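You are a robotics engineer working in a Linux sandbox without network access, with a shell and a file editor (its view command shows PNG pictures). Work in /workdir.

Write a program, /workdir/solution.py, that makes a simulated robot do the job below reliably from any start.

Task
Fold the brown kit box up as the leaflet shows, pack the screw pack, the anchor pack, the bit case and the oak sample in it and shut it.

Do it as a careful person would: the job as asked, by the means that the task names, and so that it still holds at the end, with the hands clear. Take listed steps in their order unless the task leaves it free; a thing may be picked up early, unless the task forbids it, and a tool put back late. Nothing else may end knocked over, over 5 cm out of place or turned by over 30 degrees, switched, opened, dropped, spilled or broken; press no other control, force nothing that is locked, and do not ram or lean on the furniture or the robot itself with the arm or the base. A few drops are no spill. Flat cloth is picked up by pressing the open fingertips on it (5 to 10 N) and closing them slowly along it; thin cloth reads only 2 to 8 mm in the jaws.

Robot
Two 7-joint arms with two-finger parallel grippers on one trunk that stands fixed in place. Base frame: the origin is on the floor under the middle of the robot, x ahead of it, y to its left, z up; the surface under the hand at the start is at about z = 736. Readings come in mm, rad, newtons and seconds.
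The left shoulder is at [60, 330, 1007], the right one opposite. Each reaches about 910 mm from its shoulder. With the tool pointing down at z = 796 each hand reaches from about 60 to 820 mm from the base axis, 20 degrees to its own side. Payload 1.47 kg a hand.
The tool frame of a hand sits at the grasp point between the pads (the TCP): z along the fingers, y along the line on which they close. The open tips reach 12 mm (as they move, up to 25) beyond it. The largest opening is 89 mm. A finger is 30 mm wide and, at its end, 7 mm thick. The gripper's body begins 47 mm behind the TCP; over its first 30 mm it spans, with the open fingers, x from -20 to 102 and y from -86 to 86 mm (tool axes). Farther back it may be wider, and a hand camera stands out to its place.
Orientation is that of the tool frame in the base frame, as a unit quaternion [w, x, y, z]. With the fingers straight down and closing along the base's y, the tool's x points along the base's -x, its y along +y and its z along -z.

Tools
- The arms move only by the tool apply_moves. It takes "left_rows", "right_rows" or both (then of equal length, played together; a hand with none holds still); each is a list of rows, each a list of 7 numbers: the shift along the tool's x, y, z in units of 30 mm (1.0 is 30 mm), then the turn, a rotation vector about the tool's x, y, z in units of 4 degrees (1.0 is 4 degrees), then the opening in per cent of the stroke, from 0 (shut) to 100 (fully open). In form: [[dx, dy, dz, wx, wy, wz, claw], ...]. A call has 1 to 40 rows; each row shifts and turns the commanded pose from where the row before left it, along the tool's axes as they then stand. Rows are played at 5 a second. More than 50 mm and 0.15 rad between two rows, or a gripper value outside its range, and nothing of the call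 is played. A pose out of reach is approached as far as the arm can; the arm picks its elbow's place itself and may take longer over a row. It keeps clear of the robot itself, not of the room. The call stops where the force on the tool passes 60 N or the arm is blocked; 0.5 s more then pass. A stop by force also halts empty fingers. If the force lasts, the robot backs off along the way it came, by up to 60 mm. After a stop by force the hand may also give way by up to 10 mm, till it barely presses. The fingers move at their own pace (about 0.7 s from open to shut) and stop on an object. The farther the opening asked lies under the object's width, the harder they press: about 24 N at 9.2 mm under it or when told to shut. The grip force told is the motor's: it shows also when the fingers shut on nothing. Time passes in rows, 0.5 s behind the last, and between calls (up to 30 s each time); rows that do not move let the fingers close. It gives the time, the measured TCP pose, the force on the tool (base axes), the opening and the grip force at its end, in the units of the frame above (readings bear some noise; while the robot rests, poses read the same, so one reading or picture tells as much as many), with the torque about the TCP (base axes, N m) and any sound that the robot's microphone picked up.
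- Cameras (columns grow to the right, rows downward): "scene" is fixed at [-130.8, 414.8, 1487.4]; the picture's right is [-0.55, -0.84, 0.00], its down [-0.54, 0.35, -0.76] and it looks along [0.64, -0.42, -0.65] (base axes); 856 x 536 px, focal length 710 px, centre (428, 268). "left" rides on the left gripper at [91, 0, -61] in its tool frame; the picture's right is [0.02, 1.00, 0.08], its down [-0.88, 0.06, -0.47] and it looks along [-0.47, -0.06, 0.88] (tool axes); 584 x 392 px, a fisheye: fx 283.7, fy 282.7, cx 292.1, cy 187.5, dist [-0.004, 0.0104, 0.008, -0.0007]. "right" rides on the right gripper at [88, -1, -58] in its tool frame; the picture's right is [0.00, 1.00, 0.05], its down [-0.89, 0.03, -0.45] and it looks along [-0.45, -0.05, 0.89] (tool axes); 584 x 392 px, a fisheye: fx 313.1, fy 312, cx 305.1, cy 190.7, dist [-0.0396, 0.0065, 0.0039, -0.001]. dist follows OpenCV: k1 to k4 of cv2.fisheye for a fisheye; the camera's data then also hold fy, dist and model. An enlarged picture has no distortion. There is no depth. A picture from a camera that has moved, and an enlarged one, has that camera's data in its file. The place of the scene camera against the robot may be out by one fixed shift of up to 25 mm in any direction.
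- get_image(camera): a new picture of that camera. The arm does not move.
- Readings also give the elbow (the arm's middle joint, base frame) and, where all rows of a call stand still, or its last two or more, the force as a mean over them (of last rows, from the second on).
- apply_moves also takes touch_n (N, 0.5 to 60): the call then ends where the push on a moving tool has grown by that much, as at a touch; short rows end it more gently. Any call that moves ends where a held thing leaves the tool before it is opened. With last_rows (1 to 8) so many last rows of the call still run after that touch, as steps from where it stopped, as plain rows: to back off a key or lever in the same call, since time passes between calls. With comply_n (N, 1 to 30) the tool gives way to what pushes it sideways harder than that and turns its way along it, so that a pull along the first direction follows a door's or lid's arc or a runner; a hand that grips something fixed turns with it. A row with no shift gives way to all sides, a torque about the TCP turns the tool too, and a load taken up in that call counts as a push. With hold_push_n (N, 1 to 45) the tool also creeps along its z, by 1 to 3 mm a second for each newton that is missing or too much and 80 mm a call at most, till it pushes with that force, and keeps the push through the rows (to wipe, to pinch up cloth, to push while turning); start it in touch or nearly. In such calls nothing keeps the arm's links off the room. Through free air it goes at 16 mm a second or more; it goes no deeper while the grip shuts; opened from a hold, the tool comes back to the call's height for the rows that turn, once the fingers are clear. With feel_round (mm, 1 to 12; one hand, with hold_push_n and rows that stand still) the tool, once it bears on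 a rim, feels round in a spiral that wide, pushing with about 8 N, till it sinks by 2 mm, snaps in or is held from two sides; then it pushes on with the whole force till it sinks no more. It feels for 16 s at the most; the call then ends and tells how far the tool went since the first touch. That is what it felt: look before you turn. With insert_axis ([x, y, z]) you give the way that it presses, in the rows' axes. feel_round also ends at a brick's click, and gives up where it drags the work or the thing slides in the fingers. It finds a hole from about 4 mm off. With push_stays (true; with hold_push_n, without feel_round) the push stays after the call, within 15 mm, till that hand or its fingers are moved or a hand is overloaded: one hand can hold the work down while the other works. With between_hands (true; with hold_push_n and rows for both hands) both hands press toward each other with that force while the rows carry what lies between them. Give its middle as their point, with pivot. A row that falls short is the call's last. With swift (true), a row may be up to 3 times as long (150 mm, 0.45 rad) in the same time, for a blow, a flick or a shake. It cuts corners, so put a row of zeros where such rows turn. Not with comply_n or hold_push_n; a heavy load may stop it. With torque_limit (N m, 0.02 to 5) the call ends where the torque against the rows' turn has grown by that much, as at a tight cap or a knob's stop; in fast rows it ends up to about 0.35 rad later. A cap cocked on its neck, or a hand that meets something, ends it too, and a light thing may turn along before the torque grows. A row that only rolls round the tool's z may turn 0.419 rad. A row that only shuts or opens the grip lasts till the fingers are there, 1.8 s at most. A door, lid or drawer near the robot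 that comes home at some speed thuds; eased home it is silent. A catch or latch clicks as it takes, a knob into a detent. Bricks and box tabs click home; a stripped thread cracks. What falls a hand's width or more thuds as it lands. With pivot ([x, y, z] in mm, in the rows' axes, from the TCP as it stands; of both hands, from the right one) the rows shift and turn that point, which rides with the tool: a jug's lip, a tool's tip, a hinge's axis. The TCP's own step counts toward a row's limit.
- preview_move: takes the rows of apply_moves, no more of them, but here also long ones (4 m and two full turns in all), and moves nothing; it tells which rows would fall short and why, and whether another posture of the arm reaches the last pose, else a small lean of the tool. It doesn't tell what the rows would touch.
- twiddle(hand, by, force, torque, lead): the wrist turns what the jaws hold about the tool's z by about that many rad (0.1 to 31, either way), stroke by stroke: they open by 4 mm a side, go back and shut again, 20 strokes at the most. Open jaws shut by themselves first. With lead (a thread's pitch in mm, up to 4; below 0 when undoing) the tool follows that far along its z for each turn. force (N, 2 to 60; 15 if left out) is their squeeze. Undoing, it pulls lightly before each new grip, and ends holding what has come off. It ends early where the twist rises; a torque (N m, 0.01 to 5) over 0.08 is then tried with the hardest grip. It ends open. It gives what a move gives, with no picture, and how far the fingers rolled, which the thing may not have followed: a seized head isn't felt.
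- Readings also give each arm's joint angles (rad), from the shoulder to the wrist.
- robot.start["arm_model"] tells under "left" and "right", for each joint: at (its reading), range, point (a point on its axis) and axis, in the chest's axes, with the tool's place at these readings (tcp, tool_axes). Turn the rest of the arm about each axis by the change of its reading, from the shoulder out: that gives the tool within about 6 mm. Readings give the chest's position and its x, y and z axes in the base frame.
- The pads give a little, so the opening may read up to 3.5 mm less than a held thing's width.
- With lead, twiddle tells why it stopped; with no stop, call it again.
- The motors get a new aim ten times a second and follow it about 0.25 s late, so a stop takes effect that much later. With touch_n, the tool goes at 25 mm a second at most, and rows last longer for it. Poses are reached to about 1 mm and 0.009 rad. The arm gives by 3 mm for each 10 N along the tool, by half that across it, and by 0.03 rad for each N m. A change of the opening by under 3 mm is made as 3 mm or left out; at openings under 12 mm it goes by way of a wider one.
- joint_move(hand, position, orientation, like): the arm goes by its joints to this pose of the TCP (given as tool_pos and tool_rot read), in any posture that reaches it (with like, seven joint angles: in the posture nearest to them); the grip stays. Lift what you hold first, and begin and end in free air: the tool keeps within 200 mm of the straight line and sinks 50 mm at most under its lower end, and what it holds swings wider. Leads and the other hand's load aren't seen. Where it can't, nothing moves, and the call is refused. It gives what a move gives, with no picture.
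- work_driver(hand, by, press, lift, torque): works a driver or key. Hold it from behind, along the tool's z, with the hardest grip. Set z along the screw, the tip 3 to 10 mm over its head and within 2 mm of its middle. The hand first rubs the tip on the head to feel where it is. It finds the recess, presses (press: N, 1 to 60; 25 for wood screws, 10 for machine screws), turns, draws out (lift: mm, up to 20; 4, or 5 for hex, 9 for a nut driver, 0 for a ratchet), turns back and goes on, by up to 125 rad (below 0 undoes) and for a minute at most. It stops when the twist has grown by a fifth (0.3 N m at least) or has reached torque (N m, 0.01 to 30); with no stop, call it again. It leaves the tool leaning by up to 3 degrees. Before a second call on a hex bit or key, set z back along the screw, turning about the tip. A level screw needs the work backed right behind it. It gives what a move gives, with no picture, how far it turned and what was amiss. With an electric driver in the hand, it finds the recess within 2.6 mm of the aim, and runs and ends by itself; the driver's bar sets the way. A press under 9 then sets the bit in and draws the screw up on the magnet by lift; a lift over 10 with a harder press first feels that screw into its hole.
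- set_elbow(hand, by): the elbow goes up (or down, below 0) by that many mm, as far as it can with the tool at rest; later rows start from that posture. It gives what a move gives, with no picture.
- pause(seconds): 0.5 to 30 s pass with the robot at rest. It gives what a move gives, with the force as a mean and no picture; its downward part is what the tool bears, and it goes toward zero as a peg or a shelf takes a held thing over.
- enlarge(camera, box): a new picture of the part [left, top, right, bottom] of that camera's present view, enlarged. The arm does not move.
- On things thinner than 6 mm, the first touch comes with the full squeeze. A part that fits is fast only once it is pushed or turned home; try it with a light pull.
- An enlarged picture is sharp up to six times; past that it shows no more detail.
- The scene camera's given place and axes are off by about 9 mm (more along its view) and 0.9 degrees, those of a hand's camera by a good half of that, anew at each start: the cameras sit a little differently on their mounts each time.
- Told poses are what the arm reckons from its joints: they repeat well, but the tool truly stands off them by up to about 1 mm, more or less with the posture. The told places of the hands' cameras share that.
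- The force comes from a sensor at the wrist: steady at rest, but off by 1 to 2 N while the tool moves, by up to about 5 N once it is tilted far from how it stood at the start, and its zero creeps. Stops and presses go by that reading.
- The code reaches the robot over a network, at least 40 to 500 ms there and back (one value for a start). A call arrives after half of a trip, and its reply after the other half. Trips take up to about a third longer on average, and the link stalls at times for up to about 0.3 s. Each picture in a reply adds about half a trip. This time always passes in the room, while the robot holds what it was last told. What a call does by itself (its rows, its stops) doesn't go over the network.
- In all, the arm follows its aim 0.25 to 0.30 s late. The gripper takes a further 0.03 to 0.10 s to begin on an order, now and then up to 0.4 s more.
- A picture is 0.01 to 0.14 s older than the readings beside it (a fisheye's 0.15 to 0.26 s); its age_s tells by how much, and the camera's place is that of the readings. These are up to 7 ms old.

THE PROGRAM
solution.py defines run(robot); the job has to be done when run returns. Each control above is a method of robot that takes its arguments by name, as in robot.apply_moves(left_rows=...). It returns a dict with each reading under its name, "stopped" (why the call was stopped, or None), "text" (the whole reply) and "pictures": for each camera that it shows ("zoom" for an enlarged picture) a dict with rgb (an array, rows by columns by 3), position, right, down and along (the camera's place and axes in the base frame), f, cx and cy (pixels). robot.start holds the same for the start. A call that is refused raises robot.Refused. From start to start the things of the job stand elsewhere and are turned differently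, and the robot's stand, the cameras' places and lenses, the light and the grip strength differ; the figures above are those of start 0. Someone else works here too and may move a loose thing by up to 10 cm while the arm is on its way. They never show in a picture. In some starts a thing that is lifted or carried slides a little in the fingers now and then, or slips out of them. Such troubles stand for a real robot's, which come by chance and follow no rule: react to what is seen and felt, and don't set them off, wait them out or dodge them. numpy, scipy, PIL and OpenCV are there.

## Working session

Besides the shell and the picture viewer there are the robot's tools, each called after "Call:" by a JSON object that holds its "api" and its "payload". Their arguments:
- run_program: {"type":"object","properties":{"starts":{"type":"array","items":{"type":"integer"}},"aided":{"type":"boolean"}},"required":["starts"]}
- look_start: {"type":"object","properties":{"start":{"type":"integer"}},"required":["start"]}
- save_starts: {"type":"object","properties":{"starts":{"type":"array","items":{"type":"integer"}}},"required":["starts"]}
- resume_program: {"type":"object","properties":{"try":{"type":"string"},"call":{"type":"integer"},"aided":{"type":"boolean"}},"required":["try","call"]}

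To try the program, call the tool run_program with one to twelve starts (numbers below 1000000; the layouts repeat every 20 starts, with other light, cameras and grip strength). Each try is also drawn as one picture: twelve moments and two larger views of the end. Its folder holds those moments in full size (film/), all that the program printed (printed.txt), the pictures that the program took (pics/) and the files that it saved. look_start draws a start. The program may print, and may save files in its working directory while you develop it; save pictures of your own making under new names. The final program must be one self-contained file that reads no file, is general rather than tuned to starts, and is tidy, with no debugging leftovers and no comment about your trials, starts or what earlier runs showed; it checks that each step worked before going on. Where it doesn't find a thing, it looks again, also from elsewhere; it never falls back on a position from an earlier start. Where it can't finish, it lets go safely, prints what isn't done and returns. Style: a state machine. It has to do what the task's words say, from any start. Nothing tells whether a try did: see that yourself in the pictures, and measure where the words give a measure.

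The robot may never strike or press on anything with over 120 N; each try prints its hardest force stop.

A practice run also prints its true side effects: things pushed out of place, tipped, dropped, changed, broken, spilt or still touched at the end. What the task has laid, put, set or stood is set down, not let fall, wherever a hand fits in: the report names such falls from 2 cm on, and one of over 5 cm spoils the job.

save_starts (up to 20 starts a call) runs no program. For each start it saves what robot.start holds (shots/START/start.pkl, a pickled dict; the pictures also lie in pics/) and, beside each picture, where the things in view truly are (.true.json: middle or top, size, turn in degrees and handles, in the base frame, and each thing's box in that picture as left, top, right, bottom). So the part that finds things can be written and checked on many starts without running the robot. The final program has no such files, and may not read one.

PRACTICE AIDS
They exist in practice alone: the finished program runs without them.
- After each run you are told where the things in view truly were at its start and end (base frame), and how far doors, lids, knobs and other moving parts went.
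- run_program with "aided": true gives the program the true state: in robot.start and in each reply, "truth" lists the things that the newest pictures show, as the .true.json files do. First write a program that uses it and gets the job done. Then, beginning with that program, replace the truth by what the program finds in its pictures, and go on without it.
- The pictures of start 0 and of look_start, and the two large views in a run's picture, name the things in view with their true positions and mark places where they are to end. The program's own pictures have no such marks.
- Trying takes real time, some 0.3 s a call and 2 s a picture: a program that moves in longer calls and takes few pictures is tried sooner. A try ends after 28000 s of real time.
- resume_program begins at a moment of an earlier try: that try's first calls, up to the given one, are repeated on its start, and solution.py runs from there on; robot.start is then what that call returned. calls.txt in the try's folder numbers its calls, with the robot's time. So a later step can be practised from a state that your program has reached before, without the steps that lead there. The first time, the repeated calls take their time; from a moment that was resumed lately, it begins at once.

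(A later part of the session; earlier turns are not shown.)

```bash
cd /workdir && sed -n 361,700p src/e_job.py; cat dev/b; cat dev/hook.py
```

```text
        hand.move(*[wall.pinch((a, fold), (h, beyond), 8) for a, fold, beyond in twist], step=8, wait=5)
        lift = [(15, 85), (30, 65), (45, 52), (60, 45), (75, 40), (92, 35)]
        hand.move(*[wall.pinch(folds, (h, 5), 8) for folds in lift], step=8, wait=15)
        hand.move(*[wall.pinch(folds, (h, 5), 8) for folds in ((75, 45), (60, 50), (47, 50))], step=8)
        hand.release()
        self.note({'front': 46, 'top': 46})
        self.locate(hand, 'front', 'top')
        if self.box['top'] < 35:
            raise Trouble('the inner wall did not fold')

    def roll_front_wall(self):
        """Bring the front wall up and the inner wall over the ears, with both side walls held upright; then tuck it in."""
        w, d, h = self.box.size
        hand, wall = self.front_hand, self.front_wall()
        wall.crease += self.far * (w / 2 - 70)
        self.let_go()
        self.back_hand.grip_wall(-self.far * w / 2 + Y * 10 + Z * 20, pointing(Y, Y * 25), CARD)
        self.back_hand.push(-Z, 12, wait=4, push_stays=True)
        self.note({('side', -int(self.far[0])): 90})
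        self.locate(hand, 'front', 'top')

        def corner(a, fold, span, swing=-15):
            """One fingertip on the inner wall, and the other lower, toward the far side or swung round to the front."""
            way, camera = self.far * cos(swing) - Y * sin(swing), self.far * sin(swing) + Y * cos(swing)
            tip = wall.point((a, fold), (h, h - 14), CARD / 2) + FINGER_WIDTH / 2 * (self.far - camera)
            jaws = span, tip[2] - (h - 10)
            return tool_at(tip, pointing(camera, way * bearing(jaws)), min(100, norm(jaws) / STROKE), -way)

        def fork(fold, lean, short):
            """One pad on the front wall, and the other's tip on the inner wall, `short` of its free edge."""
            panels = (90, 90, fold - 90), (h, 6, h - 2 - short)
            out, up = chain(*panels, CARD / 2)
            return wall.fork(up + (out - CARD / 2) * sin(lean) / cos(lean), *panels)

        rise = [corner(a, fold, 79) for a, fold in np.linspace((self.box['front'], self.box['top']), (62, 62), 4)]
        hand.travel(tool_at((0, -125, 150), pointing(self.far)),
                    *[Goal(Frame(shift) * rise[0].frame, rise[0].claw) for shift in ((0, -22, 50), (0, -22, 0))])
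        hand.move(*rise, step=8)
        goals = [corner(a, fold, 58.5) for a, fold in ((62, 62), (78, 73), (91, 82), (91, 89))]
        goals += [corner(91, 89, span, swing) for span, swing in ((66, 0), (77, 25), (77, 45), (h + 3, 70), (h - 6, 90))]
        goals += [fork(*stage) for stage in ((86, 25, 8), (100, 25, 8), (112, 24, 9), (125, 16, 10),
                                             (140, 7, 12), (150, 7, 13.5), (160, 8, 15))]
        goals += [wall.pad(CARD / 2 + sin(max(0, -lean)) * (h - 12), 14, lean, claw)
                  for lean, claw in ((-6, 32), (-14, 38), (-14, 33), (-10, 24), (-6, 18), (-2, 12), (1, 11))]
        for goal in goals:
            hand.move(goal, step=6, swing=4)
            if norm(hand.force) > 28:
                raise Trouble('the inner wall jammed')
        hand.jaws(0)
        rolled = hand.grips(WALL_TOP + CARD)
        hand.release()
        if not rolled:
            raise Trouble('the inner wall did not roll down')
        self.note({name: 90 for name in ('front', 'top', 'inner', *[n for s in SIDES for n in (('side', s), ('ear', s, -1))])})

    def lock_tabs(self):
        _, d, h = self.box.size
        hand = self.front_hand
        hand.move(*[tool_at((0, WALL_TOP - d / 2, h + z), pointing(self.far)) for z in (35, 12)])
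        if not hand.touch(20):
            raise Trouble('the top of the front wall was not felt')
        hand.push(-Z, 22, wait=6)
        hand.move(*hand.shifted(Z * 45))
        if self.link.clicks < 2:
            raise Trouble('the tabs did not click into their slots')

    def grip_front_wall(self):
        self.front_hand.grip_wall(vec(0, (WALL_TOP - self.box['d']) / 2, 14), pointing(self.far), WALL_TOP + CARD)

    def back_wall(self):
        return Wall(self.back_hand, Y * self.box['d'] / 2, Y, self.far)

    def raise_back_wall(self):
        """Tip the box so that a finger gets under the lid, and raise the back wall by the lid."""
        _, d, h = self.box.size
        front, hand, wall = self.front_hand, self.back_hand, self.back_wall()
        length = 2 * h + d - 19
        if hand.grips(CARD):
            hand.release()
        self.park(hand)
        self.locate(front)
        self.grip_front_wall()
        upright = front.here
        hand.travel(wall.pad(length + 20, 130, 30), wall.pad(length + 20, 40, 40))
        front.move(Goal(about(-Y * (d + CARD) / 2, X, 13) * upright), swing=3)
        hand.move(wall.pad(length - 28, 40, 40))
        front.move(Goal(upright), swing=3)
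        wall.seize(length, h + d - LID_GRIP)
        hand.move(*[wall.pinch((a, 7), (h, d - LID_GRIP)) for a in (45, 55, 65, 75, 85, 92)], wait=10)
        hand.move(*[wall.pinch((a, 10), (h, d - LID_GRIP)) for a in (80, 70, 58, 47)])
        if not hand.grips(CARD):
            raise Trouble('the lid slipped from the fingers')
        self.note({'back': 47, 'lid': 10})

    def wing_path(self, s):
        """Goals that lead the shut fingers to a wing's edge, and goals that fold the wing flat and leave it."""
        w, d, h = self.box.size
        slope = self.box['back'] + self.box['lid']
        out, up = chain((self.box['back'], self.box['lid']), (h, (d + 21) / 2))
        crease, inward = vec(s * (w / 2 - 4.5), d / 2 + out, up + CARD / 2), vec(0, -sin(slope), cos(slope))

        def behind(angle, radius, lean_out, lean_own):
            along, normal = s * X * cos(angle) + inward * sin(angle), inward * cos(angle) - s * X * sin(angle)
            return against(crease, along, normal, pointing(-Y, (s * lean_out, -lean_own)), radius, max(h - 9, radius + 1))

        edge = crease + s * X * (h - 9) - 24 * inward - 8 * np.cross(inward, X)
        approach = [tool_at(tip, pointing(-Y, (s * 14, -22))) for tip in
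                    ((s * (w / 2 + 55), 40, 125), edge + s * X * 20, edge + s * X * 8)]
        sweep = [behind(a, h - 20, *lean) for a, *lean in
                 ((80, 12, 22), (100, 6, 22), (120, 0, 24), (140, 0, 28), (158, 0, 30), (175, 0, 30))]
        leave = [*sweep[-2:1:-1], behind(90, h - 20, 0, 18), behind(70, h + 10, 0, 18),
                 tool_at((s * 120, 20, 135), pointing(-Y, -Y * 20))]
        return approach, [(h - 9) * (s * X * (cos(a) - 1) + inward * sin(a)) for a in range(10, 61, 10)], sweep, leave

    def fold_wings(self):
        hand = self.front_hand
        reach = [(hand, goal) for approach, _, sweep, _ in map(self.wing_path, SIDES) for goal in approach[:2] + sweep]
        self.slide(Needs(reach, [(self.far[0] * (self.box['w'] / 2 + 60), y, 20) for y in (40, 170)]))
        hand.release()
        hand.travel(tool_at((0, -40, 140), pointing(-Y)))
        for s in SIDES:
            if self.box['wing', s] < 75:
                approach, lift, sweep, leave = self.wing_path(s)
                hand.travel(*approach[:2])
                free = hand.force
                hand.push(-s * X, 4, approach[2], wait=7)
                hand.move(*hand.shifted(*lift))
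                hand.move(*sweep[:3], step=12)
                hand.move(*sweep[3:], step=12, wait=8)
                resisted = norm(hand.force - free) > 1.5
                hand.move(*leave)
                if not resisted:
                    raise Trouble('a wing of the lid did not fold')
                self.note({('wing', s): 92})

    def grip_lid(self):
        _, d, h = self.box.size
        hand, wall = self.back_hand, self.back_wall()
        if not hand.grips(CARD):
            folds = self.box['back'], self.box['lid']
            hand.travel(wall.pinch(folds, (h, d + 80), 100))
            hand.move(*[wall.pinch(folds, (h, d + by), claw) for by, claw in ((0, 100), (0, 20), (-LID_GRIP, 20))])
            hand.jaws(0)
            if not hand.grips(CARD):
                raise Trouble('the lid was not gripped')
            hand.move(wall.pinch((47, 10), (h, d - LID_GRIP)))
            self.note({'back': 47, 'lid': 10})

    def slide(self, needs):
        """Take the box by its front wall and its lid, and slide it to a place that meets the needs."""
        self.grip_front_wall()
        self.grip_lid()
        place = choose_place(self.box, self.table, needs)
        if place is not self.box:
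            grips = {hand: [Goal(hand.here)] for hand in self.hands}
            self.box = place
            self.together(grips, step=15, swing=3)

    def fold_flap(self):
        """Bring the box to where it can be packed and may stay, and crease the flap of the lid."""
        w, d, h = self.box.size
        hand, wall, lengths = self.back_hand, self.back_wall(), (h, d - 10, 6)
        over_far_side = tool_at(self.far * (w / 2 - 45) + Z * 130, pointing(self.far))
        self.slide(Needs([(each, over_far_side) for each in self.hands], [(x * w / 2, d / 2 + 190, 40) for x in (-1, 0, 1)],
                         [(s * w / 2, e * d / 2, 30) for s in SIDES for e in SIDES]))
        hand.jaws(15)
        hand.move(wall.pinch((47, 10, 0), lengths, 15))
        hand.jaws(0)
        hand.move(*[wall.pinch(folds, lengths) for folds in ((44, 8, 25), (40, 7, 50), (36, 6, 70), (33, 5, 88))], step=8, wait=3)
        gripped = hand.grips(CARD)
        hand.move(*[wall.pinch(folds, lengths) for folds in ((38, 7, 65), (42, 8, 42))], step=8)
        hand.release()
        self.front_hand.release()
        if not gripped:
            raise Trouble('the flap slipped from the fingers')
        self.note({'back': 39, 'lid': 3, 'flap': 43})
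        self.park(hand)
        self.locate(self.front_hand, 'back', 'lid')

    def search(self, name):
        """Look all over the table for a thing."""
        for x, spread in ((510, 300), (400, 430), (380, 200), (560, 220)):
            for hand in self.hands:
                self.park(hand)
            self.note_things(self.look_with_both(x, 50, spread, self.box['z'] + 240, (1, 0), (-28, 0)))
            if name in self.things:
                return
        raise Trouble(f'the {name} was not found')

    def pick(self, name):
        """Close in on a thing in two looks, grip it and lift it."""
        for _ in range(5):
            if name not in self.things:
                self.search(name)
            thing = self.things[name]
            hand = self.hands[int(thing['y'] < 0)]
            hold, opening = finger_room(thing, [other for other in self.things.values() if other is not thing])
            stance = choose_grip(hand, thing.frame * hold, np.vstack([self.box.rim(), self.table.fences()]))
            skew = wrap(bearing(stance.axes[:, 1]) - 90, 180)

            def over(back):
                pose = self.site().inverse() * thing.frame * hold * stance * Frame(-Z * back)
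                return Goal(pose, 100 if back > 30 else min(100, (opening + abs(skew)) / STROKE))

            self.park(self.other(hand))
            hand.cruise(over(130))
            if not (thing := self.confirm(hand, thing)):
                continue
            hand.move(over(45), step=30, wait=2)
            if not (thing := self.confirm(hand, thing)):
                continue
            hand.move(over(22), wait=2)
            if hand.move(over(0), step=5, touch_n=5):
                continue
            hand.jaws(0)
            if hand.width < 12:
                continue
            # The pads turn the thing square to them.
            self.load = Load(hand, self.things.pop(name), hold * Frame(axes=turn(Z, -skew)) * stance, hand.width)
            hand.move(Goal(over(50).frame))
            return
        raise Trouble(f'the {name} could not be gripped')

    def confirm(self, hand, expected):
        """The thing as this hand sees it now, if it lies about as expected."""
        thing = self.note_things([self.link.look(hand.name)]).get(expected.name)
        if not thing:
            del self.things[expected.name]
            return None
        turned = wrap(thing['yaw'] - expected['yaw'], 180)
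        if abs(turned) > 15 or norm(thing.frame.origin - expected.frame.origin) > 25:
            return None
        return thing.changed({'yaw': expected['yaw'] + turned})

    def lower(self, place, shifts=((0, 0),)):
        """Lower the load to a place (in the box's frame) until it rests, and let go.  Shifts dodge what is in the way."""
        load, hand = self.load, self.load.hand
        for shift in shifts:
            above, below = [Goal(Frame((*shift, z)) * place * load.grip) for z in (27, -5)]
            hand.move(above, step=25)
            load.check()
            hand.move(below, step=4, touch_n=4)
            height = hand.here.origin[2] - (place * load.grip).origin[2]
            if height < 8:
                break
        if height > 22:
            raise Trouble(f'something is in the way of the {load.thing.name}')
        hand.push(-Z, 3, wait=4)
        thing = load.thing_now().changed({'z': self.box['z'] + place.origin[2]})
        self.load = None
        hand.release(8)
        return thing

    def set_aside(self):
        """Set the load down on the table, where it can be gripped from above."""
        hand, thing = self.load.hand, self.load.thing_now()
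        spot = choose_spot(hand, self.table, self.box.rim())
        place = self.site().inverse() * Frame(spot, thing.frame.axes)
        hand.cruise(Goal(Frame(Z * 50) * place * self.load.grip))
        self.things[thing.name] = self.lower(place)

    def slot(self, thing):
        """Where a thing goes on the box's floor: three side by side, and the bit case across behind them."""
        w, d, _ = self.box.size
        known = {**self.things, **self.packed, thing.name: thing}
        screws, anchors, bits, oak = [(known[n]['length'], known[n]['width']) if n in known else THINGS[n][:2] for n in THINGS]
        side = w / 2 - np.clip((w - screws[1] - anchors[1] - oak[1]) / 2 - 13, 17, 24)
        slack = d - 26 - screws[0] - bits[1]
        row, middle = 17 + slack / 4 + (screws[0] - d) / 2, (anchors[1] - screws[1]) / 2
        x, y, yaw = dict(zip(THINGS, ((side - screws[1] / 2, row, 90), (anchors[1] / 2 - side, row, 90),
                                      (middle, (d - bits[1]) / 2 - 9 - slack / 4, 0), (middle, row, 90))))[thing.name]
        return Frame((x, y, CARD), turn(Z, yaw))

    def pack(self, name):
        self.pick(name)
        if not self.load.plain():
            self.set_aside()
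            self.pick(name)
        hand, thing, grip, width = self.load
        place = self.slot(thing.changed({'width': width + 1}))
        if (place * grip).axes[:, 0] @ (self.far + self.end(hand)) < 0:
            place = place * Frame(axes=turn(Z, 180))
        hand.cruise(Goal(Frame(Z * 140 - place.origin) * place * grip))
        self.load.check()
        if not self.recognise([self.look(each) for each in self.hands]):
            self.park(self.back_hand)
            self.locate(self.front_hand)
            self.park(self.other(hand))
            hand.cruise(Goal(Frame(Z * 140) * place * grip))
        hand.travel(Goal(Frame(Z * (self.box['h'] + 20)) * place * grip))
        self.packed[name] = self.lower(place, ((0, 0), (4, 3), (-4, 3), (0, -5), (0, 0)))

    def shut_lid(self):
        """One hand swings the lid over; the other first backs the box up and then leads the flap in behind the front wall."""
        _, d, h = self.box.size
        front, back, wall = self.front_hand, self.back_hand, self.back_wall()

        def backstop(out, up):
            return tool_at((0, -d / 2 - out, up), pointing(self.far, -Y * 56))

        def behind(a, lid, claw, off):
            return tool_at(wall.point((a, lid), (h, 66), off), pointing(self.far, Y * 52), claw, -Y)

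        def fork(lid):
            return wall.fork(h - 7, (90, lid), (h, 66))

        def on_flap(lid, flap, short, off=0):
            """The fingertips on the flap, `short` of its free edge."""
            off += CARD / 2 + 5 * abs(sin(lid + flap - 135))
            return tool_at(wall.point((90, lid, flap), (h, d - 10, h - 9 - short), off), pointing(self.far, -Y * 45))

        self.park(back)
        self.locate(front)
        front.travel(backstop(40, 90), backstop(20, h - 14))
        front.move(backstop(5, h - 14))
        back.travel(tool_at((0, d / 2 + 230, 220), pointing(self.far, Y * 30)),
                    tool_at((0, d / 2 + 220, 50), pointing(self.far, Y * 52)))
        back.move(behind(30, 0, 0, 12), behind(41, 8, 0, 8), behind(60, 15, 20, 7), behind(78, 30, 50, 5), behind(88, 45, 70, 3))
        back.move(fork(55), step=8)
        front.move(backstop(45, 40), tool_at((0, -d / 2 - 45, h + 120), pointing(self.far, -Y * 45)), on_flap(55, 43, 11, 20), step=30)
        free = front.force
        for folds in ((55, 43, 11), (55, 60, 11), (56, 80, 11), (57, 100, 12), (59, 110, 14)):
            front.move(on_flap(*folds), step=8)
        for above_wall, flap, short in ((20, 108, 14), (6, 106, 14), (-4, 104, 15), (-14, 98, 22)):
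            lid, give = np.degrees(np.arccos((h - 9 + above_wall) / (d - 10))), 0.5 * (front.force - free)[1]
            self.together({front: [on_flap(lid, flap, short, give)], back: [fork(lid)]}, step=6, swing=3)
        front.move(*front.shifted((0, -25, 5)))
        for lid in (85, 90, 92):
            back.move(fork(lid), step=4)
        back.move(*back.shifted((0, 5, 5), (0, 40, 100)))
        self.note({name: 90 for name in LID_PARTS})
        self.park(back)
        front.move(*front.shifted((0, -20, 80)))
        self.locate(front, 'back', 'lid')
        self.park(front)
        if self.box['back'] + self.box['lid'] < 172:
            raise Trouble('the lid did not stay shut')

#!/usr/bin/env python3
"""dev/b [final] [retry] [stop=state] [from=RUNDIR:state[:first]]"""
import sys,glob,base64,zlib,pickle,os
os.chdir('/workdir'); src=''.join(open(f).read() for f in sorted(glob.glob('src/*.py'))); o={}
for a in sys.argv[1:]:
    k,_,v=a.partition('='); o[k]=v or True
if 'from' in o:
    d,st,*fi=o['from'].split(':'); d=glob.glob(f'runs/{d}')[0]; raw=open(f'{d}/state_{st}.pkl','rb').read()
    o['first']=fi[0] if fi else st; o['blob']=base64.b64encode(zlib.compress(raw)).decode(); print('resume',d,'call',pickle.loads(raw)[-1])
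if 'final' not in o: src+=f'\n_OPT={o!r}\n'+open('dev/hook.py').read()
open('solution.py','w').write(src); compile(src,'s','exec')


# ======== DEV HOOK
import sys as _sys, pickle as _pickle, base64 as _b64, zlib as _zlib, traceback as _tb
np.set_printoptions(precision=1, suppress=True, linewidth=250)
_log = open('log.txt', 'w'); _T = {}; _S = dict(n=0, ang={}, job=None)
def LOG(*a): _log.write(re.sub(r'\[ ','[',re.sub(' +', ' ', ' '.join(str(x) for x in a))) + '\n'); _log.flush()
def _short(n): return n if n == 'lid' else ''.join(w[0] for w in n.split())
def _err():
    job, b = _S['job'], _T.get('box')
    if not (job and job.box and b): return ''
    return f"E{job.box.frame.into([*b['centre'][:2], b['foot_top_z'][0]]).round().astype(int)}{wrap(b['yaw'] - job.box['yaw']):.0f}" + (f" t{b['tilt']}" if b['tilt'] else '')
_call = Link.call
def _logged(self, control, **kw):
    try: r = _call(self, control, **kw)
    finally: _S['n'] += 1
    for t in r.get('truth') or []: _T[t['name'].replace('brown kit box', '').strip() or 'box'] = t
    ang = {_short(n): round(t['now']) for n, t in _T.items() if 'now' in t}
    ch = ' '.join(f'{n}={a}' for n, a in sorted(ang.items()) if abs(a - _S['ang'].get(n, 0)) > 1)
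    _S['ang'].update({n: a for n, a in ang.items() if abs(a - _S['ang'].get(n, 0)) > 1})
    f = _sys._getframe(1); who = []
    while f:
        if f.f_code.co_name not in ('move', 'push', 'touch', 'jaws', 'together', 'travel', '_moved', 'raise_elbow', '<dictcomp>', '<listcomp>', 'look'): who.append(f'{f.f_code.co_name}:{f.f_lineno - f.f_code.co_firstlineno}')
        f = f.f_back
    job = _S['job']; txt = ''
    for h in job.hands:
        if h.name + '_rows' in kw: txt += f" {'F' if h is job.front_hand else 'B'} {h.tip()} f{h.force.round().astype(int)} w{h.width:.0f}" + (f' el{h.elbow_swing * -h.side:.0f}' if abs(h.elbow_swing) > 45 else '')
    if control == 'set_elbow': txt = 'elbow ' + ' '.join(f'{h.elbow_swing * -h.side:.0f}' for h in job.hands)
    rem = [l for l in r['text'].split('\n') if not l.startswith(('time_s', 'left_', 'right_', 'chest', 'left joints', 'right joints', 'stops so far')) and 'as was asked' not in l and 'left the tool' not in l] if control == 'apply_moves' else []
    th = ''
    for n in THINGS:
        if n in _T and job.box:
            t = _T[n]; key = (*t['centre'], t['yaw'], t['tilt'])
            if np.abs(np.subtract(key, _S.get(n, key))).max() > 2: th += f" {n[:3]}{job.box.frame.into(t['centre']).round().astype(int)}{wrap(t['yaw'] - job.box['yaw'], 180):.0f}/{t['tilt']}"; _S[n] = key
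            _S.setdefault(n, key)
    LOG(_S['n'], who[0], txt or control, ch, _err(), th, ('REM ' + ' '.join(rem)[:150].replace('; the commanded pose is now the measured one', '')) if rem else '')
    return r
Link.call = _logged
_move = Link.move; _S['poses'] = []
def _moved(self, paths, *a, **k):
    job = _S['job']
    if job.box: _S['poses'] += [(_S['state'], h is job.front_hand, g.origin, g.axes) for h, gs in paths.items() for g in [job.box.frame.inverse() * g.frame for g in gs if g.frame]]
    return _move(self, paths, *a, **k)
Link.move = _moved
_fit = fit
def fit(shape, views, doubts, searches, mounts=()):
    o = _fit(shape, views, doubts, searches, mounts)
    if isinstance(shape, Box):
        LOG(f'  fit share {o[1]:.2f} sp {max(o[2]["x"], o[2]["y"]):.2f} at', np.array([o[0][k] for k in ('x', 'y', 'yaw')]), ' '.join(f"{k if isinstance(k, str) else k[0][0] + ''.join('+-'[i < 0] for i in k[1:])}={o[0][k]:.0f}" for k in doubts if k not in ('x', 'y', 'yaw')))
        _pickle.dump((shape.values, o[0].values, doubts, [(v.camera, v.lens, v.mount) for v in views], _T), open(f'fit{_S["n"]:03d}.pkl', 'wb'))
    return o
_note = Bench.note_things
def _noted(self, views):
    seen = _note(self, views); out = []
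    for n, x in seen.items():
        t = _T.get(n)
        out.append(f'{n[:3]} {x["length"]:.0f}x{x["width"]:.0f} c{x["clarity"]:.1f} ' + (f'e{x.frame.into(t["centre"])[:2].round().astype(int)}{wrap(t["yaw"] - x["yaw"], 180):.0f}' if t else f'at{x.frame.origin[:2].round()}'))
    LOG('  seen', '; '.join(out)); return seen
Bench.note_things = _noted
def _save(job, i):
    d = {k: v for k, v in job.__dict__.items() if k not in ('link', 'hands', 'front_hand', 'back_hand', 'holder', 'box', 'table', 'things', 'packed', 'load')}; d['_packed'] = {n: x.values for n, x in job.packed.items()}
    t = job.table and {k: v.astype(np.float16) for k, v in job.table.__dict__.items() if k in ('clearances', 'margins')}
    _pickle.dump((d, job.box and job.box.values, t, {n: x.values for n, x in job.things.items()}, job.link.mounts, job.link.clicks, job.front_hand.name, job.holder and job.holder.name, [h.claw for h in job.hands], _S['n']), open(f'state_{i}.pkl', 'wb'))
def _load(job, blob):
    d, box, t, things, mounts, job.link.clicks, front, holder, claws, _S['n'] = _pickle.loads(_zlib.decompress(_b64.b64decode(blob)))
    job.__dict__.update(d); job.box = Box(box); job.link.mounts = mounts; job.things = {n: Thing(n, v) for n, v in things.items()}
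    job.table = TableMap.__new__(TableMap); job.table.__dict__.update({k: v.astype(np.float32) for k, v in t.items()}, grid=TopView((100, -650), (1000, 800), box['z'], 4), things=job.things); job.packed = {n: Thing(n, v) for n, v in job.__dict__.pop('_packed', {}).items()}
    H = {h.name: h for h in job.hands}; job.front_hand = H[front]; job.back_hand = [h for h in job.hands if h.name != front][0]; job.holder = H.get(holder)
    for h, c in zip(job.hands, claws): h.claw = c
class _Halt(Exception): pass
_Job_init = Job.__init__
def _init(self, robot):
    if 'left_tool_pos' not in robot.start: robot.start.update(robot.pause(seconds=0.5))
    _Job_init(self, robot); _S['job'] = self
    if _OPT.get('blob'): _load(self, _OPT['blob'])
Job.__init__ = _init
def _wrap(fn):
    if not hasattr(fn, '__name__'): fn.__name__ = 'pack_' + fn.keywords['name'].split()[0]
    def state(job):
        name = fn.__name__
        if _OPT.get('first') and not _S.get('began') and name != _OPT['first']: return
        _S['began'] = True; _S['state'] = name
        _S[name] = _S.get(name, 0) + 1; _save(job, name + (str(_S[name]) if _S[name] > 1 else '')); LOG(f'== {name} call {_S["n"]} t {job.link.readings["time_s"]:.0f}', _err(), ' '.join(f'{n}={a}' for n, a in sorted(_S['ang'].items())))
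        if name == _OPT.get('stop'): raise _Halt
        try: return fn(job)
        except Trouble as t:
            LOG('!! TROUBLE', name, t)
            if not _OPT.get('retry'):
                for c in ('left', 'right'): job.link.look(c)
                raise _Halt
            raise
    state.__name__ = fn.__name__
    return state
STATES = [(_wrap(s[0]), *s[1:]) for s in STATES]
_run = run
def run(robot):
    try: _run(robot)
    except _Halt: pass
    except Exception: LOG('!! CRASH', _tb.format_exc())
    _pickle.dump(_S['poses'], open('poses.pkl', 'wb'))
    if _S['job']: _save(_S['job'], 'end'); LOG(f'== END call {_S["n"]} t {_S["job"].link.readings["time_s"]:.0f}', _err(), ' '.join(f'{n}={a}' for n, a in sorted(_S['ang'].items())))
```

```bash
cd /workdir && dev/b retry && wc solution.py
```

```text
 1737 10884 86344 solution.py
```

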